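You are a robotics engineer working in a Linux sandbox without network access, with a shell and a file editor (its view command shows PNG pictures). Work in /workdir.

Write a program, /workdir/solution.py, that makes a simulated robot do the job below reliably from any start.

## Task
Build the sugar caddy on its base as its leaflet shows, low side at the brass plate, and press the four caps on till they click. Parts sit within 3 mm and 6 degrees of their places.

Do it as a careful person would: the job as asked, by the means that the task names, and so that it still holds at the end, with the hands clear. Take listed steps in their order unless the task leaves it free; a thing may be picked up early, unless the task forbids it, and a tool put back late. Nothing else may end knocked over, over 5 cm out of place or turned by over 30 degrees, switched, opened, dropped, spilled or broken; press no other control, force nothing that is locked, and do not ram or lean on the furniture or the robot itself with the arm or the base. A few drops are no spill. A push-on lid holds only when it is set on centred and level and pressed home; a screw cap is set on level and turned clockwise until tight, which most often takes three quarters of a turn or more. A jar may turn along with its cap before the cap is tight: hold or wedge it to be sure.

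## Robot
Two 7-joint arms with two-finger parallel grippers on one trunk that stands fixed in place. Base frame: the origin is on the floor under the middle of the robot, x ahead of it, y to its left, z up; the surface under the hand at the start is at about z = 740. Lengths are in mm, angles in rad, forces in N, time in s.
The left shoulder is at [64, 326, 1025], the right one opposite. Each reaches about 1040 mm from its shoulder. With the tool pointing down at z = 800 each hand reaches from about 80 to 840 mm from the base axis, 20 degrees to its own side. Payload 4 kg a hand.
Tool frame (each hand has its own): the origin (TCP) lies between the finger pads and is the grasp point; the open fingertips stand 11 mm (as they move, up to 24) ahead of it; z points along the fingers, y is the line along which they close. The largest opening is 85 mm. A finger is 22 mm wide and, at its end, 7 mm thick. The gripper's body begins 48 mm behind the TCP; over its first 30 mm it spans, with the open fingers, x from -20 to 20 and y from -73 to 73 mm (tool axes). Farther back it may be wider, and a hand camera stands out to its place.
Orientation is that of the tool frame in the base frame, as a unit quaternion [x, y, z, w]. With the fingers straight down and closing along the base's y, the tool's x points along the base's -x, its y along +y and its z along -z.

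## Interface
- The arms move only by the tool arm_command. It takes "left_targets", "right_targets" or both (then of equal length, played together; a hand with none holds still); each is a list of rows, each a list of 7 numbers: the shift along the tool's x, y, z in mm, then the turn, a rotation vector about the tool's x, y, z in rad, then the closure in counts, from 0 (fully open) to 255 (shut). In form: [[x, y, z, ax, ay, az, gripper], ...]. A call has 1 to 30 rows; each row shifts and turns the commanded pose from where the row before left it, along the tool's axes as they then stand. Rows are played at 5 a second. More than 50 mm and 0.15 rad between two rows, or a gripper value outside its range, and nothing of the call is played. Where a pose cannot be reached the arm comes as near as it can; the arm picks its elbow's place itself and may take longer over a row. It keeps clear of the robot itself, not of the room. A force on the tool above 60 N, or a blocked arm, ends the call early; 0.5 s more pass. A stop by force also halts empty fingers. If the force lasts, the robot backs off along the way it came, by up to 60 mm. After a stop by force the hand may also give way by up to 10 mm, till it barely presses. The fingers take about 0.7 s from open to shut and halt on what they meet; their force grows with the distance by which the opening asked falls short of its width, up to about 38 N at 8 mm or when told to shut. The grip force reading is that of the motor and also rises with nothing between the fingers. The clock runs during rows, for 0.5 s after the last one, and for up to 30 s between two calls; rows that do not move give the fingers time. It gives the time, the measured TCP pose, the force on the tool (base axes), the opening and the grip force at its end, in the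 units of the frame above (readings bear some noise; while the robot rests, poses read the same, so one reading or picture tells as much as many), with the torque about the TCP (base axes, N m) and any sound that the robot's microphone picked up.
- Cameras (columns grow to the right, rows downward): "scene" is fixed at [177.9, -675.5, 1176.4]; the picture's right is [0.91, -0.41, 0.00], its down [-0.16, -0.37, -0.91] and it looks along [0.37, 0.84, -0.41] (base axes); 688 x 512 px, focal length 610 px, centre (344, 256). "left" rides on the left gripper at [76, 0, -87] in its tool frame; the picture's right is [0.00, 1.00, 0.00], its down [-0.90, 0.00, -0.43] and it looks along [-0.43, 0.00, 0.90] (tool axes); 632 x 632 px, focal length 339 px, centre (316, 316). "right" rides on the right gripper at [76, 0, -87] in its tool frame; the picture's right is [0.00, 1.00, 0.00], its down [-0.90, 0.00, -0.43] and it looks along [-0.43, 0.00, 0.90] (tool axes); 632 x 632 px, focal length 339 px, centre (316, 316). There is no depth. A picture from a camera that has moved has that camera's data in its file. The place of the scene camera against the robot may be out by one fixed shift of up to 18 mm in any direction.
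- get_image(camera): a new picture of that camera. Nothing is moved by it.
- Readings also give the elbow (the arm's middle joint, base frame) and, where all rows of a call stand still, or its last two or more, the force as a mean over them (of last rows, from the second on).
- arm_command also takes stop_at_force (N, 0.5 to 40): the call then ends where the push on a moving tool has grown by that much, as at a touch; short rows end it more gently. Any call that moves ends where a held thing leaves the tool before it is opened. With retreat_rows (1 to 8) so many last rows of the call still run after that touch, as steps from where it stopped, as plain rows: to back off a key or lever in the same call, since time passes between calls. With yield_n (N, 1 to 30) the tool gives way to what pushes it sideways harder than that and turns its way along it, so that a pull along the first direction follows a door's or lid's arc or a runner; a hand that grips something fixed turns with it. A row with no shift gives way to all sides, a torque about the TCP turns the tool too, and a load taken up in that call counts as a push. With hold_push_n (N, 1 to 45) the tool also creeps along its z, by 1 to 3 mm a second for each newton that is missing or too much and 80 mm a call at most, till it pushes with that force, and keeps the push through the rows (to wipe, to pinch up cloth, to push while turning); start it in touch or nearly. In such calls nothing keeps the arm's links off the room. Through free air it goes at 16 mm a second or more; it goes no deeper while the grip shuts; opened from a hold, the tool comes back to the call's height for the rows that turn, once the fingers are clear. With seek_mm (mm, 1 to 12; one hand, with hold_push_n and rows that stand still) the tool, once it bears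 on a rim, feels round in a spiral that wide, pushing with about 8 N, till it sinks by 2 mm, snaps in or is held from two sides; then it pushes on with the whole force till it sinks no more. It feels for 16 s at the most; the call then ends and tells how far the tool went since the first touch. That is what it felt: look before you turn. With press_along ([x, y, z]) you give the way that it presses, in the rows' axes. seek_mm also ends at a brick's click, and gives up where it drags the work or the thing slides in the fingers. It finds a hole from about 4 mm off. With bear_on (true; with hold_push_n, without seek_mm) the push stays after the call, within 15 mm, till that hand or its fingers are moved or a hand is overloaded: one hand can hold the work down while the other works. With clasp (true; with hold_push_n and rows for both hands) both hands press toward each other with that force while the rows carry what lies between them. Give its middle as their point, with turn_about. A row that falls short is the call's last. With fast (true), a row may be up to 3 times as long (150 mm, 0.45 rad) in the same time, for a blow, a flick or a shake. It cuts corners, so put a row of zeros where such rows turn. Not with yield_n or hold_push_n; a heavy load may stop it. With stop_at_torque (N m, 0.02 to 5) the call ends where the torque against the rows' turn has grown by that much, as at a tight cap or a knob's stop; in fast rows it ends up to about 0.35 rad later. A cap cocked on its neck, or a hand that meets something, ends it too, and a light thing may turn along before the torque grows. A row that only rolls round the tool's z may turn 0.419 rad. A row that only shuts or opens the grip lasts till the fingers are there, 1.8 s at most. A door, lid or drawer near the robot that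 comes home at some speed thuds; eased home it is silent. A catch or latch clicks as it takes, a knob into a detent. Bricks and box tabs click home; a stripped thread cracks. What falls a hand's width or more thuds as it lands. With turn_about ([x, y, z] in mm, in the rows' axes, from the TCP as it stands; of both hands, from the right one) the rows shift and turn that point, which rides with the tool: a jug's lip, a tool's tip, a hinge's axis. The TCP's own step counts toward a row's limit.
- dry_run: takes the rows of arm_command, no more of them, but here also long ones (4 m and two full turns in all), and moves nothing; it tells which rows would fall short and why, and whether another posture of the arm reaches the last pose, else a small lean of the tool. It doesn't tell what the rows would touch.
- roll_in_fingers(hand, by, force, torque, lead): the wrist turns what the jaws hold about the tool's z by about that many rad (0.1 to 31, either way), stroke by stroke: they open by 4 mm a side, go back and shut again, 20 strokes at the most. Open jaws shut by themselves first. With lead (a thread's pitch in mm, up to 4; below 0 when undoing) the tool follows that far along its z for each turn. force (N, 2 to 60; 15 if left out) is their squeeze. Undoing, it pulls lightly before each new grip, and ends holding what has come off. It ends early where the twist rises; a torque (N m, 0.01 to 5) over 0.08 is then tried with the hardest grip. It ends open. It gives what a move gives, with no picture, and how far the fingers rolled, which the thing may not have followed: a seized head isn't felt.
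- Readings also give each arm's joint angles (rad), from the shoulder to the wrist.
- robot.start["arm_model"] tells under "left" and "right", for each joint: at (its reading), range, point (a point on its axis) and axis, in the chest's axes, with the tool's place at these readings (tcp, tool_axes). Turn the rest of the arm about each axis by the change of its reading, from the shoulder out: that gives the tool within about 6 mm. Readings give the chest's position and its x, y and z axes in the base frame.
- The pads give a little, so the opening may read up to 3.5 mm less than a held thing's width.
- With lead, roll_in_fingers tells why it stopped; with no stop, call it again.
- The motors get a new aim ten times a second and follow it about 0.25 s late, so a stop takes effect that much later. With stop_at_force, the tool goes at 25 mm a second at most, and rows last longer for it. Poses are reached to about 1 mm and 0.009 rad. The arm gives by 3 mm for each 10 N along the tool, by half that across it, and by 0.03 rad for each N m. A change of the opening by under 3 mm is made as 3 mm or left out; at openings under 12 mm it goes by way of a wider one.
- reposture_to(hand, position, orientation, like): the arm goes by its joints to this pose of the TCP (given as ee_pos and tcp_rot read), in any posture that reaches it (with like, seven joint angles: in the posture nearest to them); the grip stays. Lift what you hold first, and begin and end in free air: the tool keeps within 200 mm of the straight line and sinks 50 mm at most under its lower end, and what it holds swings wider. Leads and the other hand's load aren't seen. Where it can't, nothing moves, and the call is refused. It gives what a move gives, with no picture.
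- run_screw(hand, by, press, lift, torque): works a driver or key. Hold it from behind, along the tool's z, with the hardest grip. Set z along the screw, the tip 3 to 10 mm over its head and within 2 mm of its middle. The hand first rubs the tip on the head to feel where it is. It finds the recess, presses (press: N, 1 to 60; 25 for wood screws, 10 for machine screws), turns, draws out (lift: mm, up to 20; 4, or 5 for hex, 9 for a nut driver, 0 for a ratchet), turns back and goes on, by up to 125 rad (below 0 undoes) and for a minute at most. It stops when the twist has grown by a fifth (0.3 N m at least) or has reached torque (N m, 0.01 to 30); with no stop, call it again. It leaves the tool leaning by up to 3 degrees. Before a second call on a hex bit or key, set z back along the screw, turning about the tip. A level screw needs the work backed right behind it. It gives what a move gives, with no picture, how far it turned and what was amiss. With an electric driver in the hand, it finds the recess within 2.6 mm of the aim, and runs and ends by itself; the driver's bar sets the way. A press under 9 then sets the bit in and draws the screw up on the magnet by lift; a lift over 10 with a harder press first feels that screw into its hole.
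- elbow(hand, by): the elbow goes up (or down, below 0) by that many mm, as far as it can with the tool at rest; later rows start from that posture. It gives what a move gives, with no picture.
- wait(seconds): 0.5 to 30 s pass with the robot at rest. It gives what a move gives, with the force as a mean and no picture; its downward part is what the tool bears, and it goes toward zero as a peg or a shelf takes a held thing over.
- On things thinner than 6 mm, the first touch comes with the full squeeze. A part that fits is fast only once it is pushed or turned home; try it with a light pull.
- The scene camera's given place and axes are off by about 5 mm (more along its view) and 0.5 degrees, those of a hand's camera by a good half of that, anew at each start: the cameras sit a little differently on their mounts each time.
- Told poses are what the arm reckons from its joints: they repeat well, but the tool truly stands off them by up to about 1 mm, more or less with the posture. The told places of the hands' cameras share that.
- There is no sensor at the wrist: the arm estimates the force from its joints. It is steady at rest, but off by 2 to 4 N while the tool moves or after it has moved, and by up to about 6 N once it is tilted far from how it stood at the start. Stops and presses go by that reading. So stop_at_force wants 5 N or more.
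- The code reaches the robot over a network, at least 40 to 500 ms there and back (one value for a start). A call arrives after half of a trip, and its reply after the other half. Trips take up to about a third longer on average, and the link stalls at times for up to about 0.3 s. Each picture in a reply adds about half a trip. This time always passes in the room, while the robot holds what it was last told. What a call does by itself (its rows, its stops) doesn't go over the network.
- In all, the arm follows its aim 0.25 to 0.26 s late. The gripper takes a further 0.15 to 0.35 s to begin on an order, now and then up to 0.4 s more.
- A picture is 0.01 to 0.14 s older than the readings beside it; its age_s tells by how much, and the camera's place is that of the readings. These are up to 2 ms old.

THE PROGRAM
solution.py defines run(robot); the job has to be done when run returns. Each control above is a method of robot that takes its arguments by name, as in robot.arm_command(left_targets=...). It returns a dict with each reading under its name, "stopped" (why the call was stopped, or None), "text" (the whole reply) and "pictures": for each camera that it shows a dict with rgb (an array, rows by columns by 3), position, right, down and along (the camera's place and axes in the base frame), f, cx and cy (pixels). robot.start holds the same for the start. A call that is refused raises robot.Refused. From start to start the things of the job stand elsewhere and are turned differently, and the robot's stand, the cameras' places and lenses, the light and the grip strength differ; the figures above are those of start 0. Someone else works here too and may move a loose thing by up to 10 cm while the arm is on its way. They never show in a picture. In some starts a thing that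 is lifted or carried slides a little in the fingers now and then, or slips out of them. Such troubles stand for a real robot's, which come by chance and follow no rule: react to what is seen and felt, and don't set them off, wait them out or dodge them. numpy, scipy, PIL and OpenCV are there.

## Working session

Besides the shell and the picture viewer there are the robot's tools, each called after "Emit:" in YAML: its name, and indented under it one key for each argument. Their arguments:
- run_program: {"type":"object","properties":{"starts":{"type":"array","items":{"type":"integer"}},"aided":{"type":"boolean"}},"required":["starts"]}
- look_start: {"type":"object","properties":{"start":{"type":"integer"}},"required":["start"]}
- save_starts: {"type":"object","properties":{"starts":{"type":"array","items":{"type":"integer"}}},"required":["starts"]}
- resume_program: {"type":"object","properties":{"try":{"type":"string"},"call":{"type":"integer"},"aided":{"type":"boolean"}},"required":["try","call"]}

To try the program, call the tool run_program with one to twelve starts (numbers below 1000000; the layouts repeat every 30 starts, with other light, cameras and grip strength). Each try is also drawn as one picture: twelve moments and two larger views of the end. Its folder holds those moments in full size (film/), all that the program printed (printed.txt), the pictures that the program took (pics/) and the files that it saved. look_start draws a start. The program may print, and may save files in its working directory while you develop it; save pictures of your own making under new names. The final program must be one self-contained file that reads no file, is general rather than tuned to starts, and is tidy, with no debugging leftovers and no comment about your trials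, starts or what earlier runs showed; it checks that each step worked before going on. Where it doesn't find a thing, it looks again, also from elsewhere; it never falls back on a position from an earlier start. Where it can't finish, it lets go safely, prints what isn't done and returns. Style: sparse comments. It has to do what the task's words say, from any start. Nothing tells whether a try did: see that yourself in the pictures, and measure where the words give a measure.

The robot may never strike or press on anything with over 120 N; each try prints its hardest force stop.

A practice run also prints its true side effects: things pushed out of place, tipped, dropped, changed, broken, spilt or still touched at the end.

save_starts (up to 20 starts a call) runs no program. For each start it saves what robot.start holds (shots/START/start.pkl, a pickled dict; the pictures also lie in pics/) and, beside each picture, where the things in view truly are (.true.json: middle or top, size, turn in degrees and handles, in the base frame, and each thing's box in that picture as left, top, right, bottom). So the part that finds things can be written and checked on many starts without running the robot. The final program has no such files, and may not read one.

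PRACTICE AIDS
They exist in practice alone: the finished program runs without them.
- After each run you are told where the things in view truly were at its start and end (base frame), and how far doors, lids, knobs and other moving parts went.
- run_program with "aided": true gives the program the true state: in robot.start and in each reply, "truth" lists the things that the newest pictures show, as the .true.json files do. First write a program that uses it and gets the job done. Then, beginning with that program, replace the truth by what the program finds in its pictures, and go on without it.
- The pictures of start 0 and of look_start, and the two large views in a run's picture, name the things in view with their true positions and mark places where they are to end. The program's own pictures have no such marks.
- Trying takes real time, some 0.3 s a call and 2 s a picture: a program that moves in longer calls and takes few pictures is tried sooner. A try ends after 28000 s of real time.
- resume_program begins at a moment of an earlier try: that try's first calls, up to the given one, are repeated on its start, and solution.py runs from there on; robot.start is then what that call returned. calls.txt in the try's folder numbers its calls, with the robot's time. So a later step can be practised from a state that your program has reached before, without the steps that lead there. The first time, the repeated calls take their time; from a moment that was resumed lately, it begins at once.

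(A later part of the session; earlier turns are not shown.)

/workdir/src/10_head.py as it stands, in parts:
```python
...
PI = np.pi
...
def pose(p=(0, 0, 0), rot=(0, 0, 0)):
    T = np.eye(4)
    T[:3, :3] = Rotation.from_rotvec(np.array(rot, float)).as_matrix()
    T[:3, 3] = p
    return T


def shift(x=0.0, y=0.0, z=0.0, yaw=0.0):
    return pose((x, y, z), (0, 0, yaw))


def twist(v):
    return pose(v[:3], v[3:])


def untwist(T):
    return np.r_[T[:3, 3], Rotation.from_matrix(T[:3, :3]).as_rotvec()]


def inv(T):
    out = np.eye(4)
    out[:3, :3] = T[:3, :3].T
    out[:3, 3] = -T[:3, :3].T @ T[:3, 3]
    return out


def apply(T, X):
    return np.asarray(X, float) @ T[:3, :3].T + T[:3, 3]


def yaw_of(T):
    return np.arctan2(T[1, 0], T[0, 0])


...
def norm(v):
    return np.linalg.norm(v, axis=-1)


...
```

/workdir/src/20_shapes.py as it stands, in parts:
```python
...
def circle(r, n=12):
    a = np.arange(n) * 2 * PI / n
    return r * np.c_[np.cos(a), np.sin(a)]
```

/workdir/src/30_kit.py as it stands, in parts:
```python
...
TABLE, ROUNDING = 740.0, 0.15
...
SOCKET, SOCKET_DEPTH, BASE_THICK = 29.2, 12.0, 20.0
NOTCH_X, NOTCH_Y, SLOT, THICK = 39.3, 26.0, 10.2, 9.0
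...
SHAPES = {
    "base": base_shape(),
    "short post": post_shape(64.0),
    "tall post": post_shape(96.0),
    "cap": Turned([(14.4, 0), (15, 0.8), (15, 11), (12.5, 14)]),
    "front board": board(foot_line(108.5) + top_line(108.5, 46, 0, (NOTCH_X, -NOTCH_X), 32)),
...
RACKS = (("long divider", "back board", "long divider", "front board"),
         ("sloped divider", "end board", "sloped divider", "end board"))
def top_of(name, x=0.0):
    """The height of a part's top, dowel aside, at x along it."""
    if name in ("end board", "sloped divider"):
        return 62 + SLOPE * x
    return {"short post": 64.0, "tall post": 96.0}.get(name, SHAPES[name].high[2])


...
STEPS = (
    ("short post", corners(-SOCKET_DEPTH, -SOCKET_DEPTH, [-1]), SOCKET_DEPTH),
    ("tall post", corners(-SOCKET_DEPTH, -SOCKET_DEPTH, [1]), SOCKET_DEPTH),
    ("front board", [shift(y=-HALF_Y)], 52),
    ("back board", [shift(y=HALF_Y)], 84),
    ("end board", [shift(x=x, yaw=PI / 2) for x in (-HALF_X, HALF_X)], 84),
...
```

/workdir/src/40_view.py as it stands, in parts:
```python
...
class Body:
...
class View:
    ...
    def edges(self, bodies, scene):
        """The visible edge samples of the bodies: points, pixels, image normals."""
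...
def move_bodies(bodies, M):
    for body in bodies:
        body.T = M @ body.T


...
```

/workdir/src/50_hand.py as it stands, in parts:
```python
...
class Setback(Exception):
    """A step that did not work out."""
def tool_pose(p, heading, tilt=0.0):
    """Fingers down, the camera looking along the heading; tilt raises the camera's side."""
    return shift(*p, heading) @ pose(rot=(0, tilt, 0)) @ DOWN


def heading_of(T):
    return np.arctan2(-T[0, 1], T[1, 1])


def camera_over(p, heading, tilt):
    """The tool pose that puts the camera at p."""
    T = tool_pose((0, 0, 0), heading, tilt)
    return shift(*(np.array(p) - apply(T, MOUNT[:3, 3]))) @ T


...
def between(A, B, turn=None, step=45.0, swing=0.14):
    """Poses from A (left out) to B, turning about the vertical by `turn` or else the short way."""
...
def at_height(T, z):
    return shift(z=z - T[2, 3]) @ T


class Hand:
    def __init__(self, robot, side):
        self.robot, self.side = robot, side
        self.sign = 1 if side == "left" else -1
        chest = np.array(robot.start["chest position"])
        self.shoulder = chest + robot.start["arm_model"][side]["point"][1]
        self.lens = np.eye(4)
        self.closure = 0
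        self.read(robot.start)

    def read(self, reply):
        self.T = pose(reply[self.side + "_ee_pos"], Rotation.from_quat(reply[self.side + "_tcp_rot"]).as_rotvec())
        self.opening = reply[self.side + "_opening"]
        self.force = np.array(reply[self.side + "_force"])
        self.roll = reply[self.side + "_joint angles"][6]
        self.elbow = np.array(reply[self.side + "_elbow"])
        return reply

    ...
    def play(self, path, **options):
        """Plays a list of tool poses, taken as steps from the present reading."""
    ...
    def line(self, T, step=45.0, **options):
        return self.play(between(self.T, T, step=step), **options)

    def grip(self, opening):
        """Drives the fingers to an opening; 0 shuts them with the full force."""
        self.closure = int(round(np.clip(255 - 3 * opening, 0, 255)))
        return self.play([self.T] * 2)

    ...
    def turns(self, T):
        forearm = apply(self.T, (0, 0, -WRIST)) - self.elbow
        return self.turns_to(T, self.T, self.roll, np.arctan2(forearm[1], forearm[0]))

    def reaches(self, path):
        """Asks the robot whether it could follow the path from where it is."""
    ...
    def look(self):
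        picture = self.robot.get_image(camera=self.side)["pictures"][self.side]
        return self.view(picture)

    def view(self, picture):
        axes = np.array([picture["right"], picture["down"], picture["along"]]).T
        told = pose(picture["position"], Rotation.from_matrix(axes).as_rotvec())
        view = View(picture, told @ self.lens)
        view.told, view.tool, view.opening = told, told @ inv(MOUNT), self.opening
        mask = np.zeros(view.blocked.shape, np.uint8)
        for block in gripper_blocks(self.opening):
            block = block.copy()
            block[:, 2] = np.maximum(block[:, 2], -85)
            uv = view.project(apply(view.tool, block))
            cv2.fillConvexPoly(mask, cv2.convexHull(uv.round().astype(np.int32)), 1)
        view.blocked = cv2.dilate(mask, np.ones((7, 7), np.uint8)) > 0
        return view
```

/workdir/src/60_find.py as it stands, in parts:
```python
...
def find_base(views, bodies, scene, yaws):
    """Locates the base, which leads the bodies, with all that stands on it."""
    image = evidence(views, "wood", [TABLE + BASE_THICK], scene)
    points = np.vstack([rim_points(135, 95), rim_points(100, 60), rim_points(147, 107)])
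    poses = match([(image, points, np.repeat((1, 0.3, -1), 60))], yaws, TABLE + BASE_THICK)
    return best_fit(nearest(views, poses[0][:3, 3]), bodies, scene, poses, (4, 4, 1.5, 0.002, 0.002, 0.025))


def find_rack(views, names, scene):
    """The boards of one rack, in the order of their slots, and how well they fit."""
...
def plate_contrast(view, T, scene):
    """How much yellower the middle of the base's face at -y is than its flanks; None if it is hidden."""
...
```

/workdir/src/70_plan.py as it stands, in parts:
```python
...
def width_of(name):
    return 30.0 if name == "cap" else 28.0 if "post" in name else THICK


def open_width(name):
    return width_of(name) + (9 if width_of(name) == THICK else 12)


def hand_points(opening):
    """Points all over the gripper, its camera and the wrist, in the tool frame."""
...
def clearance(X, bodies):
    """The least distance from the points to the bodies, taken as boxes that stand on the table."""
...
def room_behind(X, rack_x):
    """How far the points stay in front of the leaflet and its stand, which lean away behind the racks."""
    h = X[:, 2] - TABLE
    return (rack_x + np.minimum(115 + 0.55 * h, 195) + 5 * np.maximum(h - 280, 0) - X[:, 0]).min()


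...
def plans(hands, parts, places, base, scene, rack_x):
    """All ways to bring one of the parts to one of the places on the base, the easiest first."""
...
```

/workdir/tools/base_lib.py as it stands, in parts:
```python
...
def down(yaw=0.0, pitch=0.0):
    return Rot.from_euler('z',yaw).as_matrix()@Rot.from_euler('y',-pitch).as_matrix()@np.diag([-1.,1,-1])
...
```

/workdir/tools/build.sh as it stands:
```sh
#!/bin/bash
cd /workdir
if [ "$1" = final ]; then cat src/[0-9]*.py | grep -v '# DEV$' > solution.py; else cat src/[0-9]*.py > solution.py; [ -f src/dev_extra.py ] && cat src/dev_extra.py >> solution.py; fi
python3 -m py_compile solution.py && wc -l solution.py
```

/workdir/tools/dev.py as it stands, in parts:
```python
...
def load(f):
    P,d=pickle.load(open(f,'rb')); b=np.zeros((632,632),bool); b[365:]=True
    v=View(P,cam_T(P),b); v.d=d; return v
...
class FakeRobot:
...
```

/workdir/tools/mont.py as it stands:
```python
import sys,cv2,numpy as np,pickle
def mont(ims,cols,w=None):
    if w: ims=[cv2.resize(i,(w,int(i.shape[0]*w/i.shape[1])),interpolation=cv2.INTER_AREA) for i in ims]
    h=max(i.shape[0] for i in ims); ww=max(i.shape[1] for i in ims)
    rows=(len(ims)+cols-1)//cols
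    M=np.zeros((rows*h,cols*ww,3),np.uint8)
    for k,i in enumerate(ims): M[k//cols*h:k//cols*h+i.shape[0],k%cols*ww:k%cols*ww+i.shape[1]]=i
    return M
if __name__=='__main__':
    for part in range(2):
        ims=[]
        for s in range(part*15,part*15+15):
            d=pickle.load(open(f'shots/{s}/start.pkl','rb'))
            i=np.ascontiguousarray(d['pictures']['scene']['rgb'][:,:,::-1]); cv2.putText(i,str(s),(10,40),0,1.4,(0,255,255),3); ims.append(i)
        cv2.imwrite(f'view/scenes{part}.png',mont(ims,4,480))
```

```bash
cd /workdir && python3 - <<'E'
s=open('/workdir/src/50_hand.py').read()
s=s.replace('''        self.closure = 0
        self.read(robot.start)
''','''        self.closure = 0
        self.load, self.hold = None, np.eye(4)
        self.read(robot.start)
''')
s=s.replace('''        self.roll = reply[self.side + "_joint angles"][6]
        self.elbow = np.array(reply[self.side + "_elbow"])
''','''        self.joints = reply[self.side + "_joint angles"]
        self.elbow = np.array(reply[self.side + "_elbow"])
        if self.load:
            self.load.T = self.T @ self.hold
''')
s=s.replace("self.T, self.roll, np.arctan2","self.T, self.joints[6], np.arctan2")
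s=s.replace('''    def grip(self, opening):''','''    def settle(self, T):
        """Comes onto T from a little above and turned, since the arm ignores very small steps."""
        self.play(between(self.T, shift(z=3) @ T @ pose(rot=(0, 0, 0.028))) + [T])

    def grip(self, opening):''')
s=s.replace('''        return self.view(picture)
''','''        view = self.view(picture)
        self.T[:3, :3] = view.tool[:3, :3]
        if self.load:
            self.load.T = view.tool @ self.hold
        return view
''')
open('/workdir/src/50_hand.py','w').write(s)
E
cat > src/80_job.py <<'E'

# ---------------------------------------------------------------- the job

SURVEY = ((420, 480), (480, 240), (400, 0))
ROUGH = (3.5, 3.5, 1.2, 0.002, 0.002, 0.012)
CLOSE = (0.8, 0.8, 0.6, 0.001, 0.001, 0.002)


def levelled(T, z):
    return shift(T[0, 3], T[1, 3], z, yaw_of(T))


def off_by(shape, A, B):
    """The greatest distance between a shape's corners in two poses, across and in height."""
    d = apply(A, shape.corners) - apply(B, shape.corners)
    return norm(d[:, :2]).max(), abs(d[:, 2]).max()


class Job:
    def __init__(self, robot):
        self.robot = robot
        self.hands = [Hand(robot, "left"), Hand(robot, "right")]
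        self.base = Body("base", SHAPES["base"], np.eye(4))
        self.built, self.loose, self.parked = [], [], []
        self.rack_x = 400.0

    @property
    def caddy(self):
        return [self.base] + self.built

    @property
    def scene(self):
        return self.caddy + self.loose + [hand.load for hand in self.hands if hand.load]

    # ------------------------------------------------------------ moving

    def routes(self, hand, T):
        """Ways to T that go up, across over everything on the table, and down."""
        X = hand_points(hand.opening)[::4]
        if hand.load:
            X = np.vstack([X, apply(hand.hold, hand.load.shape.corners)])
        z = CLEAR_Z - min((X @ P[2, :3]).min() for P in (hand.T, T))
        A, B = at_height(hand.T, max(z, hand.T[2, 3])), at_height(T, max(z, T[2, 3]))
        least = min(0, *(room_behind(apply(P, X), self.rack_x) for P in (hand.T, A, B, T))) - 3
        for turn in hand.turns(T):
            for x in (None, 420, 350):
                across = between(A, B, turn)
                if x:
                    C, D = (shift(x=min(0, x - P[0, 3])) @ P for P in (A, B))
                    across = between(A, C) + between(C, D, turn) + between(D, B)
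                if all(room_behind(apply(P, X), self.rack_x) > least for P in across):
                    yield between(hand.T, A) + across + between(B, T)

    def travel(self, hand, T):
        """Takes the hand to T, with the other one out of the way; False if it cannot get there."""
        for other in self.hands:
            if other is not hand:
                self.park(other)
        return self.drive(hand, T)

    def drive(self, hand, T):
        for path in self.routes(hand, T):
            if hand.reaches(path):
                self.parked = [other for other in self.parked if other is not hand]
                self.check(hand, hand.play(path))
                return norm(hand.T[:3, 3] - T[:3, 3]) < 8
        return False

    def check(self, hand, reply):
        if reply["stopped"]:
            raise Setback(f"the {hand.side} hand was stopped: {reply['stopped']}")

    def park(self, hand):
        T = tool_pose((330, 540 * hand.sign, 1060), PI + 0.6 * hand.sign)
        if hand not in self.parked:
            if hand.joints[1] < -0.3 or not self.drive(hand, T):
                hand.line(at_height(hand.T, max(hand.T[2, 3], 1060)))
                hand.read(self.robot.reposture_to(
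                    hand=hand.side, position=T[:3, 3].tolist(), like=[-0.6 * hand.sign, 0.2, 0, 1.6, 0, 1.3, 0],
                    orientation=Rotation.from_matrix(T[:3, :3]).as_quat().tolist()))
            self.parked.append(hand)

    def look_from(self, hand, poses):
        """A picture from the first of the poses that the hand can reach, or None."""
        for T in poses:
            if room_behind(apply(T, hand_points(hand.opening)), self.rack_x) > -10 and self.travel(hand, T):
                return hand.look()
        return None

    # ------------------------------------------------------------ looking

    def survey(self, attempt=0):
        """Pictures of the whole table; later attempts take them from other places."""
        views = []
        for hand in sorted(self.hands, key=lambda hand: hand in self.parked):
            if not hand.load:
                hand.grip(85)
            for x, y in SURVEY:
                p = (x + 50 * np.sin(2.1 * attempt), (y + 60 * np.sin(4.4 * attempt)) * hand.sign, 1150)
                views.append(self.look_from(hand, [camera_over(p, -hand.sign * PI / 2, t) for t in (0, 0.2)]))
        return [view for view in views if view]

    def calibrate(self, hand, views):
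        """Works out how the hand's camera sits on its mount, from pictures of the base taken all round."""
        x, y = self.base.T[:2, 3]
        views = [view for view in views if view.hand is hand]
        for heading, z in ((-hand.sign * PI / 2, 1010), (PI, 1060), (hand.sign * PI / 2, 1030)):
            p = np.array([x - 50 * np.cos(heading), y - 50 * np.sin(heading), z])
            views.append(self.look_from(hand, [camera_over(p - (back, 0, 0), heading, 0.15) for back in (0, 60, 120)]))
        sightings = []
        for view in filter(None, views):
            base = Body("base", SHAPES["base"], self.base.T)
            fit_edges([view], [base], [], base.T, (5, 5, 4, 0.008, 0.008, 0.015))
            fit = fit_edges([view], [base], [], base.T, (5, 5, 5, 0.02, 0.02, 0.02), search=False)
            if fit.count > 200 and fit.support > 0.6:
                spread = np.linalg.inv(fit.info / 2 + 1e-4 * np.eye(6)) + np.diag([0.4] * 3 + [0.001] * 3) ** 2
                sightings.append((view.told, inv(view.T) @ base.T, np.linalg.inv(np.linalg.cholesky(spread))))

        def misfit(v):
            T = levelled(self.base.T, TABLE + BASE_THICK) @ shift(*v[6:])
            return np.concatenate([W @ untwist(inv(T) @ told @ twist(v[:6]) @ seen) for told, seen, W in sightings]
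                                  + [v / (3, 3, 3, 0.006, 0.006, 0.006, 50, 50, 0.5, 1)])

        best = least_squares(misfit, np.zeros(10), loss="soft_l1", x_scale=[1, 1, 1] + [0.003] * 3 + [1, 1, 1, 0.003])
        note("lens", hand.side, len(sightings), best.x, best.cost)  # DEV
        if len(sightings) < 3 or best.cost > 6 * len(sightings):
            raise Setback(f"the {hand.side} camera's pictures of the base do not agree")
        hand.lens = twist(best.x[:6])
        self.base.T = levelled(self.base.T, TABLE + BASE_THICK) @ shift(*best.x[6:8], 0, best.x[9])

    def find_kit(self, attempt):
        views = self.survey(attempt)
        self.loose = []
        if find_base(views, self.caddy, [], np.radians(np.arange(-180, 0, 3))) < 0.4:
            raise Setback("the base was not found")
        self.rack_x = max(self.rack_x, self.base.T[0, 3] - 20)
        for hand in sorted(self.hands, key=lambda hand: hand in self.parked):
            self.calibrate(hand, views)
        for view in views:
            view.T = view.told @ view.hand.lens
        for names in RACKS:
            boards, support = find_rack(views, names, self.scene)
            note("rack", support, boards[0].T[:3, 3])  # DEV
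            if support < 0.55:
                raise Setback("a rack was not found")
            self.loose += boards
        self.rack_x = max(body.T[0, 3] for body in self.loose)
        self.find_small_parts(views)
        self.find_plate()

    def find_small_parts(self, views):
        """Finds the posts and caps that are still on the table."""
        self.loose = [body for body in self.loose if width_of(body.name) == THICK]
        missing = []
        for find, names in ((find_posts, ["short post", "tall post"] * 2), (find_caps, ["cap"] * 4)):
            for body in self.scene:
                if body.name in names:
                    names.remove(body.name)
            for support, body in find(views, self.scene, len(names)) if names else ():
                note("found", body.name, support, body.T[:3, 3], np.degrees(yaw_of(body.T)))  # DEV
                if body.name in names and support > 0.6 and clearance(body.T[None, :3, 3], self.scene) > 8:
                    names.remove(body.name)
                    body.T = levelled(body.T, TABLE)
                    self.loose.append(body)
            missing += names
        if missing:
            raise Setback("not found: " + ", ".join(missing))

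    def find_plate(self):
        """Looks at the long face nearer the robot, and turns the base's frame so that the plate is at its -y."""
        if self.base.T[0, 1] < 0:
            self.base.T = self.base.T @ shift(yaw=PI)
        for hand, along in itertools.product(sorted(self.hands, key=lambda hand: hand in self.parked), (0, 70, -70)):
            view = self.look_from(hand, [camera_over(apply(self.base.T, (along, -out, 265)), heading, 0.15)
                                         for out in (215, 185) for heading in (-hand.sign * PI / 2, hand.sign * PI / 2)])
            if view:
                self.see_caddy(view, ROUGH)
                contrast = plate_contrast(view, self.base.T, self.loose)
                note("plate", contrast)  # DEV
                if contrast is not None and not 0.03 < contrast < 0.08:
                    self.base.T = self.base.T @ shift(yaw=PI * (contrast < 0.05))
                    return
        raise Setback("the brass plate was not seen")

    def see_caddy(self, view, sigma):
        if sigma is ROUGH:
            move_bodies(self.caddy, levelled(self.base.T, TABLE + BASE_THICK) @ inv(self.base.T))
        before = self.base.T
        fit = fit_edges([view], self.caddy, self.scene, before, sigma)
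        if fit.support < 0.5:
            move_bodies(self.caddy, before @ inv(self.base.T))
            raise Setback("the base is not where it was")

    def overview(self, hand):
        """Locates the caddy, and each post in its socket, from above."""
        heading, (x, y) = heading_of(hand.T), self.base.T[:2, 3]
        tilt = np.arcsin((shift(yaw=-heading) @ hand.T)[0, 2]) * -1
        lead = 40 - 230 * np.tan(0.44 - tilt) if tilt > 0.1 else -20
        centre = np.array([x + lead * np.cos(heading), y + lead * np.sin(heading), TABLE + 325])
        top = at_height(hand.T, 0)
        view = self.look_from(hand, [
            P for share in (0, 0.3, 0.6) for T in [camera_over(centre, heading, tilt)]
            for P in [shift(*(share * (top - T)[:2, 3])) @ T]])
        if view is None:
            raise Setback("the caddy cannot be looked at")
        self.see_caddy(view, ROUGH)
        for post in self.built:
            if "post" in post.name:
                before = post.T
                fit = fit_edges([view], [post], self.scene, before, (0.4, 0.4, 0.05, 0.002, 0.002, 0.01), search=False)
                if fit.count < 60 or fit.support < 0.55:
                    post.T = before
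                note("post", fit.count, fit.support, untwist(inv(self.base.T @ post.place) @ post.T))  # DEV
        return view

    def see_load(self, hand, view, sigma):
        """Measures how the part sits in the fingers."""
        fit = fit_edges([view], [hand.load], self.scene, view.tool, sigma)
        hand.hold = inv(view.tool) @ hand.load.T
        return fit

    # ------------------------------------------------------------ handling

    def pick(self, plan):
        hand, part = plan.hand, plan.part
        hand.grip(open_width(part.name))
        depth = top_of(part.name) - apply(plan.grasp, (0, 0, 24))[2]
        for rise in (depth + 55, depth + 20):
            T = shift(z=rise) @ part.T @ plan.grasp
            if rise > depth + 30:
                if not self.travel(hand, T):
                    raise Setback(f"the {part.name} is out of reach")
            else:
                hand.settle(T)
            view = hand.look()
            turn = 0.001 if part.name == "cap" else 0.04 if "post" in part.name else 0.006
            z = part.T[2, 3]
            fit = fit_edges([view], [part], self.scene, part.T, (2, 2, 0.6, 0.002, 0.002, turn))
            part.T = levelled(part.T, z)
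            if fit.support < 0.5:
                raise Setback(f"the {part.name} is not where it was")
        T = part.T @ plan.grasp
        hand.settle(shift(z=depth + 12) @ T)
        self.check(hand, hand.line(T, step=5, stop_at_force=9))
        hand.grip(0)
        note("gripped", part.name, hand.opening, hand.force, untwist(inv(T) @ hand.T))  # DEV
        if not -4 < hand.opening - width_of(part.name) < 1.5:
            raise Setback(f"the {part.name} is not between the fingers")
        self.loose.remove(part)
        hand.load, hand.hold = part, shift(z=T[2, 3] - hand.T[2, 3]) @ np.eye(4)
        hand.hold = inv(plan.grasp) @ shift(z=T[2, 3] - hand.T[2, 3])
        self.check(hand, hand.line(shift(z=30) @ hand.T, step=8))

    def aim(self, plan):
        """The part's place on the base; a board goes where its posts really stand."""
        T = self.base.T @ plan.place
        if "board" in plan.part.name:
            ends = apply(inv(T), [apply(post.T, (0, 0, 60)) for post in self.built if "post" in post.name])
            a, b = sorted(ends[abs(ends[:, 1]) < 10], key=lambda p: p[0])
            return T @ shift(*(a + b)[:2] / 2, 0, np.arctan2(*(b - a)[1::-1]))
        if plan.part.name == "cap":
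            post = min(self.built, key=lambda body: norm(body.T[:2, 3] - T[:2, 3]) + 99 * ("post" not in body.name))
            return shift(*(apply(post.T, (0, 0, top_of(post.name))) - T[:3, 3])) @ T
        return T

    def align(self, plan, height):
        """Brings the part straight above its place, as the hand's camera sees the two."""
        hand, part = plan.hand, plan.part
        for _ in range(5):
            hand.settle(shift(z=height) @ self.aim(plan) @ inv(hand.hold))
            view = hand.look()
            self.see_caddy(view, CLOSE)
            fit = self.see_load(hand, view, (0.5, 0.3, 0.5, 0.002, 0.004, 0.002))
            across, up = off_by(part.shape, part.T, shift(z=height) @ self.aim(plan))
            note("align", across, up, untwist(inv(shift(z=height) @ self.aim(plan)) @ part.T), fit.support)  # DEV
            if across < 0.35 and up < 1.5:
                break

    def insert(self, plan, entry):
        hand, part = plan.hand, plan.part
        if not self.travel(hand, shift(z=entry + 25) @ self.aim(plan) @ inv(hand.hold)):
            raise Setback(f"the place of the {part.name} is out of reach")
        self.see_caddy(hand.look(), ROUGH)
        for attempt in range(3):
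            self.align(plan, entry + 4)
            seat = self.aim(plan)[2, 3]
            reply = hand.line(shift(z=seat - 1.5 - part.T[2, 3]) @ hand.T, step=2.5,
                              stop_at_force=40 if part.name == "cap" else 7)
            left = part.T[2, 3] - seat
            note("down", left, hand.force, reply[hand.side + "_wrist_torque"], reply["stopped"], reply["text"][-300:] if part.name == "cap" or left > 1 else "")  # DEV
            if part.name == "cap":
                reply = hand.play([hand.T] * 8, hold_push_n=35)
                note("press", part.T[2, 3] - seat, hand.force, reply["text"][-400:])  # DEV
                left = part.T[2, 3] - seat
            if left < 1:
                return
            hand.look()  # DEV
            hand.line(shift(z=entry + 6 - left) @ hand.T, step=4)
        raise Setback(f"the {part.name} does not go in")

    def release(self, hand):
        part, hand.load = hand.load, None
        hand.grip(open_width(part.name))
        hand.line(shift(z=45) @ hand.T, step=10)

    def build(self, name, places, entry):
        parts = [body for body in self.loose if body.name == name]
        ways = plans(self.hands, parts, places, self.base.T, self.scene, self.rack_x)
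        easiest = [next(plan for plan in ways if norm(plan.place[:3, 3] - place[:3, 3]) < 1) for place in places]
        k = int(np.argmax([plan.cost for plan in easiest]))
        plan = easiest[k]
        hand, part = plan.hand, plan.part
        note("=====", name, hand.side, plan.cost, part.T[:3, 3], plan.place[:3, 3])  # DEV
        self.pick(plan)
        if not self.travel(hand, shift(z=CLEAR_Z + 10 - self.aim(plan)[2, 3]) @ self.aim(plan) @ inv(hand.hold)):
            raise Setback(f"the place of the {part.name} is out of reach")
        view = self.overview(hand)
        fit = self.see_load(hand, view, (1.5, 0.5, 1.5, 0.003, 0.02, 0.005))
        note("load", fit.support, fit.count, fit.move)  # DEV
        self.insert(plan, entry)
        part.T, part.place = self.aim(plan), plan.place
        self.release(hand)
        self.built.append(part)
        self.overview(hand)
        places.pop(k)
E
cat > src/90_main.py <<'E'


def run(robot):
    job = Job(robot)
    job.find_kit(0)
    for name, places, entry in STEPS:
        places = list(places)
        while places:
            job.build(name, places, entry)
E
cat > src/dev_extra.py <<'E'


# ---- dev hooks
import pickle, traceback, time
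_LOG, _V = [], []
def _fmt(a):
    if isinstance(a, (np.ndarray, list)) and len(a) and not isinstance(a[0], str):
        a = np.array(a, float)
        if len(a) >= 6: return "[" + " ".join("%.2f" % v for v in a[:3]) + " | " + " ".join("%.1f" % (1000 * v) for v in a[3:6]) + "".join(" %.2f" % v for v in a[6:]) + "]"
        return "[" + " ".join("%.2f" % v for v in a) + "]"
    return "%.2f" % a if isinstance(a, (float, np.floating)) else str(a)
def note(*a):
    with open("log.txt", "a") as f: f.write("p%d " % (len(_V) - 1) + " ".join(_fmt(v) for v in a) + "\n")
_look, _fit, _run = Hand.look, fit_edges, run
def _look2(self):
    v = _look(self); v.n = len(_V); _V.append(dict(told=v.told, tool=v.tool, f=v.f, centre=v.centre, side=self.side, opening=self.opening, read=self.T.copy()))
    cv2.imwrite("v%03d.png" % v.n, v.rgb[:, :, ::-1])
    return v
Hand.look = _look2
def fit_edges(views, bodies, scene, pivot, sigma, search=True):
    before = [b.T.copy() for b in bodies]
    r = _fit(views, bodies, scene, pivot, sigma, search)
    if len(views) == 1:
        _LOG.append(dict(n=views[0].n, T=views[0].T.copy(), before=before, bodies=[(b.name, b.T.copy()) for b in bodies], scene=[(b.name, b.T.copy()) for b in scene if b not in bodies], pivot=pivot.copy(), sigma=sigma, search=search, support=r.support, count=r.count, move=r.move))
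    return r
def run(robot):
    t0 = time.process_time()
    try:
        _run(robot)
    except Exception:
        print(traceback.format_exc()[-900:])
    finally:
        note("cpu", time.process_time() - t0)
        pickle.dump((_V, _LOG), open("fits.pkl", "wb"))
E
sed -i 's/view.told, view.tool, view.opening = told, told @ inv(MOUNT), self.opening/view.told, view.tool, view.hand = told, told @ inv(MOUNT), self/' src/50_hand.py
cat >> tools/dev.py <<'E'
def note(*a): print(*a)
def runlog(d):
    d=glob.glob('/workdir/runs/'+d+'*')[0]; V,L=pickle.load(open(d+'/fits.pkl','rb')); return d,V,L
def runview(d,V,n,T=None):
    v=V[n]; h=Hand(FakeRobot(1),v['side']); h.opening=v['opening']
    P=dict(rgb=cv2.imread(d+'/v%03d.png'%n)[:,:,::-1].copy(),f=v['f'],cx=v['centre'][0]+.5,cy=v['centre'][1]+.5,position=v['told'][:3,3],right=v['told'][:3,0],down=v['told'][:3,1],along=v['told'][:3,2])
    if T is not None: h.lens=inv(v['told'])@T
    return h.view(P)
def mk(l): return [Body(n,SHAPES[n],T.copy()) for n,T in l]
E
cat > tools/fits.py <<'E'
# usage: fits.py run scale cols n1 n2 ...   draws the fits made in these pictures
exec(open('/workdir/tools/dev.py').read())
d,V,L=runlog(sys.argv[1]); sc=float(sys.argv[2]); ims=[]
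for a in sys.argv[4:]:
    n=int(a.split(':')[0]); F=[l for l in L if l['n']==n]; v=runview(d,V,n,F[-1]['T'] if F else None)
    im=cv2.resize(np.ascontiguousarray((255*(v.rgb[:,:,::-1]/255.)**.7).astype(np.uint8)),None,fx=sc,fy=sc,interpolation=cv2.INTER_CUBIC if sc>1 else cv2.INTER_AREA)
    done=[]
    for l in F[::-1]:
        B=[b for b in mk(l['bodies']) if not any(b.name==o.name and norm(b.T[:3,3]-o.T[:3,3])<15 for o in done)]; done+=B
        if not B or a.endswith(':'): continue
        X,uv,nn=v.edges(B,mk(l['scene'])+[b for b in mk(l['bodies']) if not any(norm(b.T[:3,3]-o.T[:3,3])<1e-6 for o in B)])
        for p in (uv+.5)*sc-.5: cv2.circle(im,(int(round(p[0])),int(round(p[1]))),0 if sc<2.5 else 1,(0,255,0) if len(l['bodies'])>1 or B[0].name=='base' else (255,255,0),-1)
    if ':' in a and a.split(':')[1]:
        c=[int(int(x)*sc) for x in a.split(':')[1].split(',')]; im=np.ascontiguousarray(im[c[1]:c[3],c[0]:c[2]])
    else: im=np.ascontiguousarray(im[:int(540*sc)])
    cv2.putText(im,'%d '%n+' '.join('%.2f'%l['support'] for l in F[:6]),(4,14),0,.5,(0,0,255),1); ims.append(im)
cv2.imwrite('/workdir/view/a.png',mont(ims,int(sys.argv[3])))
E
tools/build.sh
```

```text
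1227 solution.py
```

Emit:
run_program:
  starts: [4]

```text
start 4: the program ran to its end; ended at 153 s after 110 calls; force stops 0; side effects: caddy post0 is still touched; picture: runs/009_start4/film.png
truly, at the start (base frame, mm): caddy base middle [487.0, 98.0, 750.0], turned -86.0 degrees; short post middle [324.0, 159.0, 776.0], turned 162.0 degrees; short post middle [294.0, 4.0, 776.0], turned -115.0 degrees; tall post middle [383.0, -101.0, 792.0], turned 75.0 degrees; tall post middle [344.0, -343.0, 792.0], turned 111.0 degrees; low front board middle [455.0, 412.0, 775.0], turned 0.0 degrees; tall back board middle [455.0, 316.0, 791.0], turned 0.0 degrees; long divider middle [455.0, 364.0, 777.0], turned 0.0 degrees; long divider middle [455.0, 268.0, 777.0], turned 0.0 degrees; sloped end board middle [510.0, -168.0, 790.0], turned 0.0 degrees; sloped end board middle [510.0, -264.0, 790.0], turned 0.0 degrees; sloped divider middle [510.0, -216.0, 791.0], turned 0.0 degrees; sloped divider middle [510.0, -312.0, 791.0], turned 0.0 degrees; brass post cap middle [286.0, -82.0, 747.0], turned 5.0 degrees; brass post cap middle [288.0, -254.0, 747.0], turned -85.0 degrees; brass post cap middle [456.0, -94.0, 747.0], turned -59.0 degrees
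truly, at the end (base frame, mm): caddy base middle [487.0, 98.0, 750.0], turned -86.0 degrees; short post middle [425.0, -28.0, 811.0], turned 4.0 degrees; short post middle [400.0, 210.0, 784.0], turned -86.0 degrees; tall post middle [383.0, -101.0, 792.0], turned 75.0 degrees; tall post middle [344.0, -343.0, 792.0], turned 111.0 degrees; low front board middle [455.0, 412.0, 775.0], turned 0.0 degrees; tall back board middle [455.0, 316.0, 791.0], turned 0.0 degrees; long divider middle [455.0, 364.0, 777.0], turned 0.0 degrees; long divider middle [455.0, 268.0, 777.0], turned 0.0 degrees; sloped end board middle [510.0, -168.0, 790.0], turned 0.0 degrees; sloped end board middle [510.0, -264.0, 790.0], turned 0.0 degrees; sloped divider middle [510.0, -216.0, 791.0], turned 0.0 degrees; sloped divider middle [510.0, -312.0, 791.0], turned 0.0 degrees; brass post cap middle [286.0, -82.0, 747.0], turned 5.0 degrees; brass post cap middle [288.0, -254.0, 747.0], turned -85.0 degrees; brass post cap middle [456.0, -94.0, 747.0], turned -59.0 degrees
Traceback (most recent call last):
  File "solution.py", line 1222, in run
    _run(robot)
    ~~~~^^^^^^^
  File "solution.py", line 1193, in run
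    job.build(name, places, entry)
    ~~~~~~~~~^^^^^^^^^^^^^^^^^^^^^
  File "solution.py", line 1179, in build
    self.insert(plan, entry)
    ~~~~~~~~~~~^^^^^^^^^^^^^
  File "solution.py", line 1144, in insert
    self.align(plan, entry + 4)
    ~~~~~~~~~~^^^^^^^^^^^^^^^^^
  File "solution.py", line 1131, in align
    self.see_caddy(view, CLOSE)
    ~~~~~~~~~~~~~~^^^^^^^^^^^^^
  File "solution.py", line 1051, in see_caddy
    raise Setback("the base is not where it was")
<run_path>.Setback: the base is not where it was
```

```bash
cd /workdir; cat runs/009_start4/log.txt; wc -l src/*
```

```text
p8 lens right 6 [-2.32 0.51 -2.97 | 3.5 -2.5 -5.6 -0.03 0.94 -0.11 0.00] 4.25
p11 lens left 6 [-0.66 -1.65 2.79 | 0.5 1.1 0.5 -0.56 -1.05 0.08 -0.00] 2.33
p11 rack 0.89 [454.43 267.71 751.69]
p11 rack 0.85 [509.68 -312.88 751.24]
p11 found tall post 0.96 [342.99 -343.41 739.17] 112.73
p11 found short post 0.91 [323.89 158.83 740.26] 162.02
p11 found short post 0.90 [292.86 3.61 739.73] -114.78
p11 found tall post 0.87 [382.72 -101.50 740.04] 74.07
p11 found short post 0.51 [694.09 427.41 740.02] -8.93
p11 found short post 0.45 [489.09 309.82 740.38] -21.99
p11 found cap 0.97 [285.97 -82.72 739.86] 0.00
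p11 found cap 0.97 [455.43 -94.31 739.86] 0.00
p11 found cap 0.89 [326.09 -185.00 739.89] 0.00
p11 found cap 0.87 [287.85 -254.85 739.77] 0.00
p12 plate 0.17
p12 ===== short post left 0 [292.86 3.61 740.00] [-118.00 -78.00 -12.00]
p14 gripped short post 28.00 [1.20 -1.50 -0.10] [0.42 -0.08 -0.10 | 2.8 -0.6 -0.3]
p15 load 0.96 102 [-0.33 0.25 0.37 | -2.0 -4.0 0.6]
p17 align 0.63 0.46 [-0.08 -0.56 0.36 | -1.1 6.2 -3.0] 0.89
p18 align 1.22 0.50 [-0.79 -0.91 0.45 | 0.8 3.0 -0.3] 0.88
p19 align 0.87 1.04 [-0.45 -0.71 -0.89 | 1.9 3.7 -0.3] 0.89
p20 align 1.11 0.28 [-0.26 -1.07 0.14 | -3.5 -6.7 -0.6] 0.90
p21 align 1.25 0.21 [-0.93 -0.79 0.11 | 1.6 5.6 -0.9] 0.85
p21 down -0.72 [0.50 -3.70 0.30] [-0.08 -0.07 -0.03] None 
p22 post 87 0.89 [0.16 0.20 -0.00 | -0.2 -0.0 0.5]
p22 ===== short post right 0 [323.89 158.83 740.00] [118.00 -78.00 -12.00]
p24 gripped short post 28.00 [0.90 0.30 1.50] [-0.61 0.30 -0.50 | 1.6 1.2 -0.2]
p25 post 372 0.91 [-0.05 0.01 -0.00 | -0.2 -0.5 8.0]
p25 load 0.97 108 [0.22 -0.00 1.47 | 2.2 11.8 -1.5]
p27 align 0.38 0.69 [0.33 0.10 0.63 | 2.0 -2.1 -2.5] 0.92
p28 align 1.19 1.71 [-0.88 -0.55 -0.47 | -0.8 4.8 0.7] 0.88
p29 align 7.28 8.81 [-5.12 -0.57 3.01 | 2.7 -6.1 3.6] 0.94
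p30 cpu 15.46
   60 src/10_head.py
  108 src/20_shapes.py
   90 src/30_kit.py
  170 src/40_view.py
  169 src/50_hand.py
  172 src/60_find.py
   90 src/70_plan.py
  325 src/80_job.py
    9 src/90_main.py
   34 src/dev_extra.py
 1227 total
```

```bash
cd /workdir && python3 tools/fits.py 009 1.0 3 15 17 21 27 29 30 && python3 - <<'E'
exec(open('tools/dev.py').read())
d,V,L=runlog('009')
for n in list(range(16,22))+list(range(26,31)):
    print(n,V[n]['read'][:3,3],V[n]['tool'][:3,3].round(2),(1000*untwist(inv(V[n]['tool'])@V[n-1]['tool'])[3:]).round(1),[ (l['move'][:3].round(2).tolist(),(l['move'][3:]*1000).round(1).tolist(),round(l['support'],2),l['count']) for l in L if l['n']==n])
E
```

```text
16 [399.6 210.8 848.4] [398.93 210.69 848.67] [-1.8 -4.2 -0.5] [([0.48, 0.08, 0.35], [0.1, -1.0, -0.2], 0.94, 286)]
17 [399.8 208.7 826.5] [398.9  209.09 826.66] [-2.8 -4.1 -6.2] [([-0.24, -0.05, -0.31], [-0.2, -0.3, 0.4], 0.94, 210), ([-0.13, -0.0, -0.03], [-0.3, 3.1, -0.1], 0.89, 102)]
18 [399.1 209.4 826.8] [398.23 209.89 826.73] [1.8 4.9 2. ] [([0.21, -0.19, -0.0], [-0.1, -0.2, -0.5], 0.96, 210), ([-0.1, -0.0, 0.03], [-0.0, 1.4, -0.2], 0.88, 102)]
19 [399.5 209.2 825.5] [398.61 209.75 825.47] [ 1.1  0.5 -0.3] [([-0.16, 0.22, 0.08], [0.1, -0.1, -0.1], 0.9, 210), ([-0.05, -0.0, 0.03], [-0.1, 1.2, -0.2], 0.89, 102)]
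20 [399.2 209.8 826.6] [398.52 210.44 826.54] [-5.6 11.3  0.3] [([-0.26, 0.09, 0.01], [-0.2, -0.1, 0.8], 0.8, 211), ([-0.04, 0.02, 0.04], [0.1, 0.7, -0.3], 0.9, 101)]
21 [399.3 209.8 826.6] [398.41 210.08 826.64] [  5.2 -11.8  -1.1] [([0.32, -0.15, 0.16], [0.0, -0.1, -0.4], 0.95, 210), ([-0.03, -0.01, -0.01], [0.1, 0.4, -0.3], 0.85, 100)]
26 [417.9 -25.9 847.5] [417.55 -26.61 847.99] [-0.1 21.1 -4.1] [([-0.12, -0.27, 0.13], [-0.3, 0.1, 0.5], 0.93, 294)]
27 [418.9 -25.1 828.5] [418.8  -26.04 828.83] [-0.1  0.6 -1.9] [([0.08, 0.43, 0.13], [-0.2, -0.3, -0.4], 0.75, 244), ([0.02, 0.04, -0.04], [0.7, 1.1, -0.2], 0.92, 108)]
28 [418.3 -26.2 828. ] [418.13 -26.85 828.22] [ 7.7 -2.8  2.8] [([0.23, -0.56, 0.62], [-0.1, -0.2, 0.0], 0.72, 235), ([-0.01, 0.02, 0.01], [0.7, 0.2, -0.3], 0.88, 108)]
29 [418.5 -26.6 830. ] [418.55 -27.41 829.96] [-10.1   4.4   0.4] [([0.16, 0.95, 0.17], [-0.2, -0.1, -2.5], 0.54, 239), ([0.0, 0.03, 0.04], [0.6, 1.1, -0.2], 0.94, 108)]
30 [424.7 -26.3 837.7] [424.72 -27.09 837.7 ] [ 5.8 -3.3 -6. ] [([-0.17, -0.17, 0.02], [0.0, 0.0, -0.1], 0.16, 295)]
```

View /workdir/view/a.png

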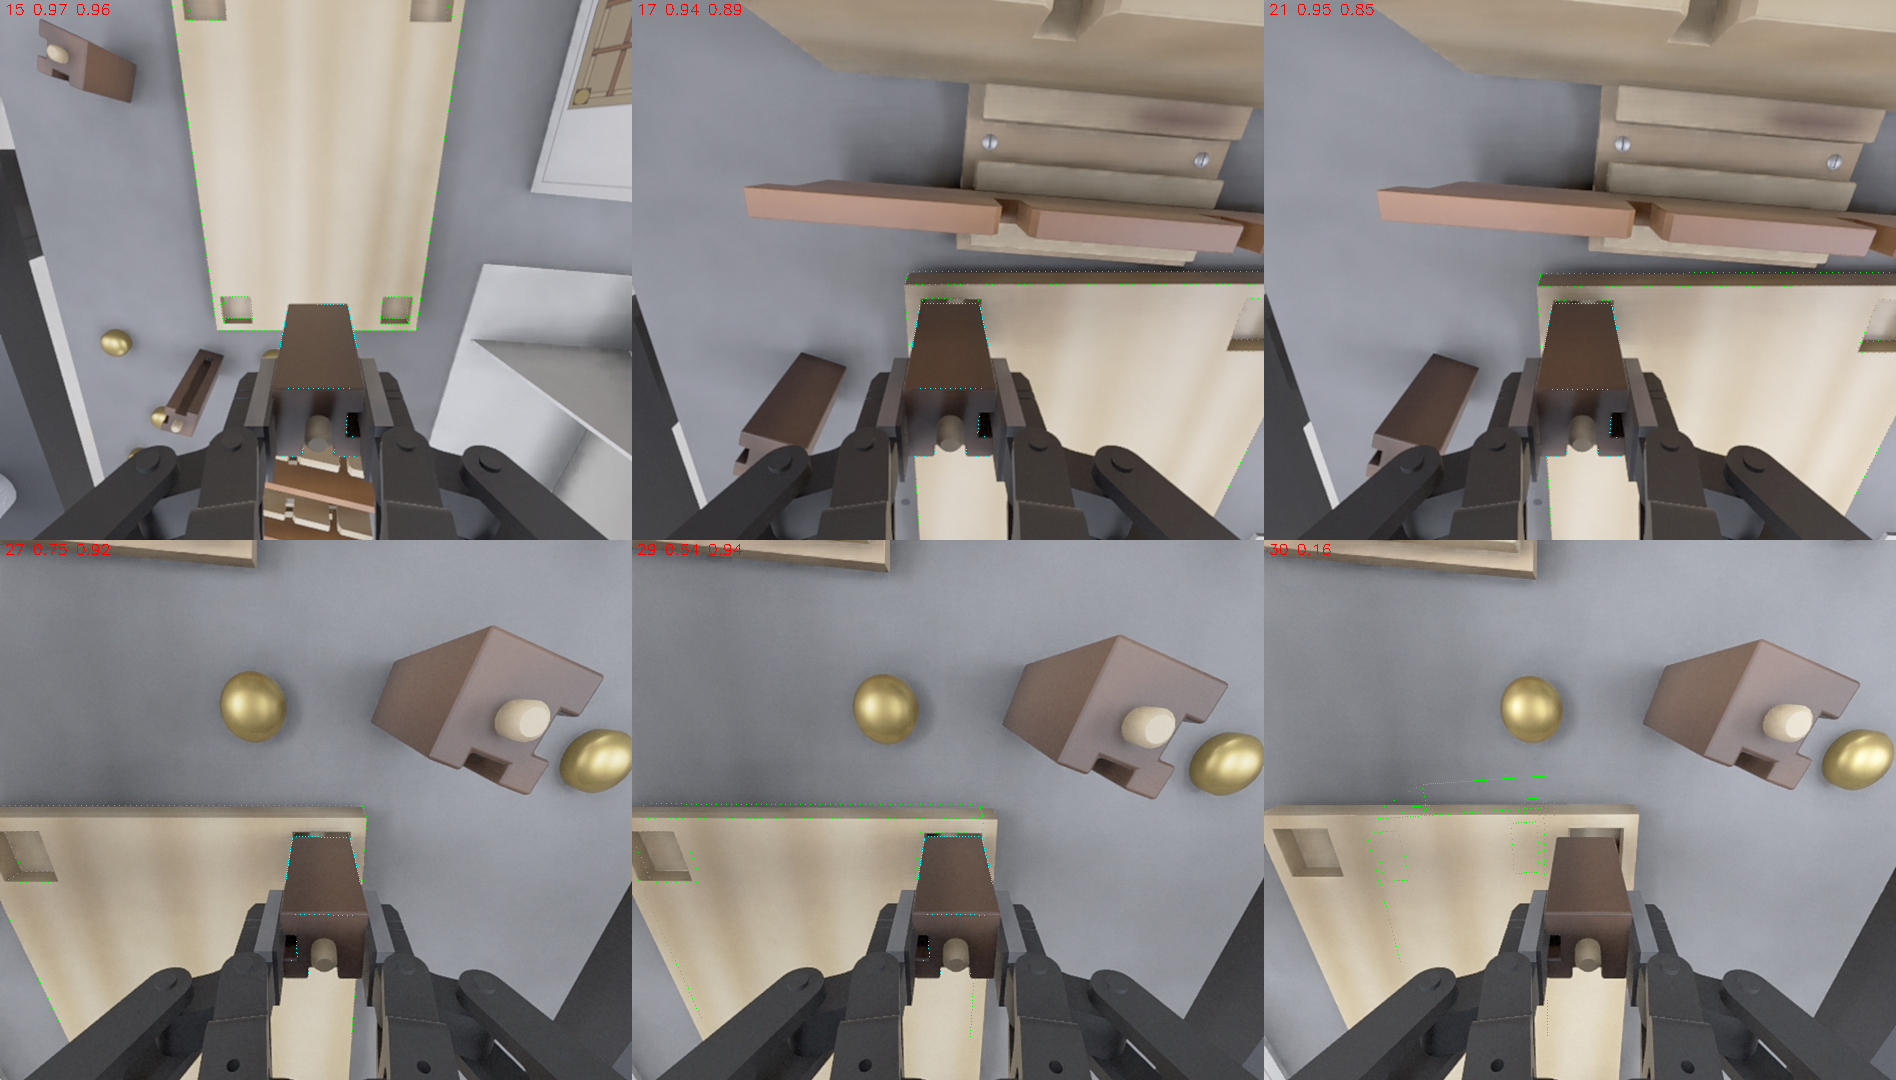

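```bash
cd /workdir && python3 - <<'E'
s=open('/workdir/src/40_view.py').read()
s=s.replace("        body.T = M @ body.T\n","        body.T = twist(untwist(M @ body.T))\n")
open('/workdir/src/40_view.py','w').write(s)
E
cat src/[0-8]*.py > solution.py; cat >> solution.py <<'E'
import pickle
def note(*a): pass
def run(robot):
    job=Job(robot); h=job.hands[0]; job.parked=[job.hands[1]]
    job.drive(h,tool_pose((450,200,950),-PI/2,0.0))
    rng=np.random.default_rng(1); out=[]
    def cmd(rows):
        return robot.arm_command(left_targets=[[*map(float,r),0] for r in rows])
    def rec(tag,net,r):
        v=h.look(); out.append((tag,net,v.tool,r['left_ee_pos'],r['left_joint angles']))
    rec('s',np.zeros(6),robot.wait(seconds=0.5))
    kicks={'z':([0,0,-3,0,0,.028],1),'all':([3,3,-3,.028,.028,.028],1),'z2':([0,0,-8,0,0,.06],3),'up':([0,0,-10,0,0,0],4)}
    for tag,(k,n) in kicks.items():
        for i in range(7):
            net=rng.uniform(-1,1,6)*[.6,.6,.6,.004,.004,.004]*(i>1)
            K=twist(net)@twist(np.array(k)); path=[K]+[twist(net)@twist(np.array(k)*(1-j/n)) for j in range(1,n+1)]
            r=cmd([untwist(inv(A)@B) for A,B in zip([np.eye(4)]+path[:-1],path)])
            rec(tag,net,r)
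        rec('wait',np.zeros(6),robot.wait(seconds=1.5))
    pickle.dump(out,open('m.pkl','wb'))
E
```

```text
(no output)
```

Emit:
run_program:
  starts: [4]

```text
start 4: the program ran to its end; ended at 63 s after 69 calls; force stops 0; side effects: none; picture: runs/010_start4/film.png
truly, at the start (base frame, mm): caddy base middle [487.0, 98.0, 750.0], turned -86.0 degrees; short post middle [324.0, 159.0, 776.0], turned 162.0 degrees; short post middle [294.0, 4.0, 776.0], turned -115.0 degrees; tall post middle [383.0, -101.0, 792.0], turned 75.0 degrees; tall post middle [344.0, -343.0, 792.0], turned 111.0 degrees; low front board middle [455.0, 412.0, 775.0], turned 0.0 degrees; tall back board middle [455.0, 316.0, 791.0], turned 0.0 degrees; long divider middle [455.0, 364.0, 777.0], turned 0.0 degrees; long divider middle [455.0, 268.0, 777.0], turned 0.0 degrees; sloped end board middle [510.0, -168.0, 790.0], turned 0.0 degrees; sloped end board middle [510.0, -264.0, 790.0], turned 0.0 degrees; sloped divider middle [510.0, -216.0, 791.0], turned 0.0 degrees; sloped divider middle [510.0, -312.0, 791.0], turned 0.0 degrees; brass post cap middle [286.0, -82.0, 747.0], turned 5.0 degrees; brass post cap middle [288.0, -254.0, 747.0], turned -85.0 degrees; brass post cap middle [456.0, -94.0, 747.0], turned -59.0 degrees
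truly, at the end (base frame, mm): caddy base middle [487.0, 98.0, 750.0], turned -86.0 degrees; short post middle [324.0, 159.0, 776.0], turned 162.0 degrees; short post middle [294.0, 4.0, 776.0], turned -115.0 degrees; tall post middle [383.0, -101.0, 792.0], turned 75.0 degrees; tall post middle [344.0, -343.0, 792.0], turned 111.0 degrees; low front board middle [455.0, 412.0, 775.0], turned 0.0 degrees; tall back board middle [455.0, 316.0, 791.0], turned 0.0 degrees; long divider middle [455.0, 364.0, 777.0], turned 0.0 degrees; long divider middle [455.0, 268.0, 777.0], turned 0.0 degrees; sloped end board middle [510.0, -168.0, 790.0], turned 0.0 degrees; sloped end board middle [510.0, -264.0, 790.0], turned 0.0 degrees; sloped divider middle [510.0, -216.0, 791.0], turned 0.0 degrees; sloped divider middle [510.0, -312.0, 791.0], turned 0.0 degrees; brass post cap middle [286.0, -82.0, 747.0], turned 5.0 degrees; brass post cap middle [288.0, -254.0, 747.0], turned -85.0 degrees; brass post cap middle [456.0, -94.0, 747.0], turned -59.0 degrees
```

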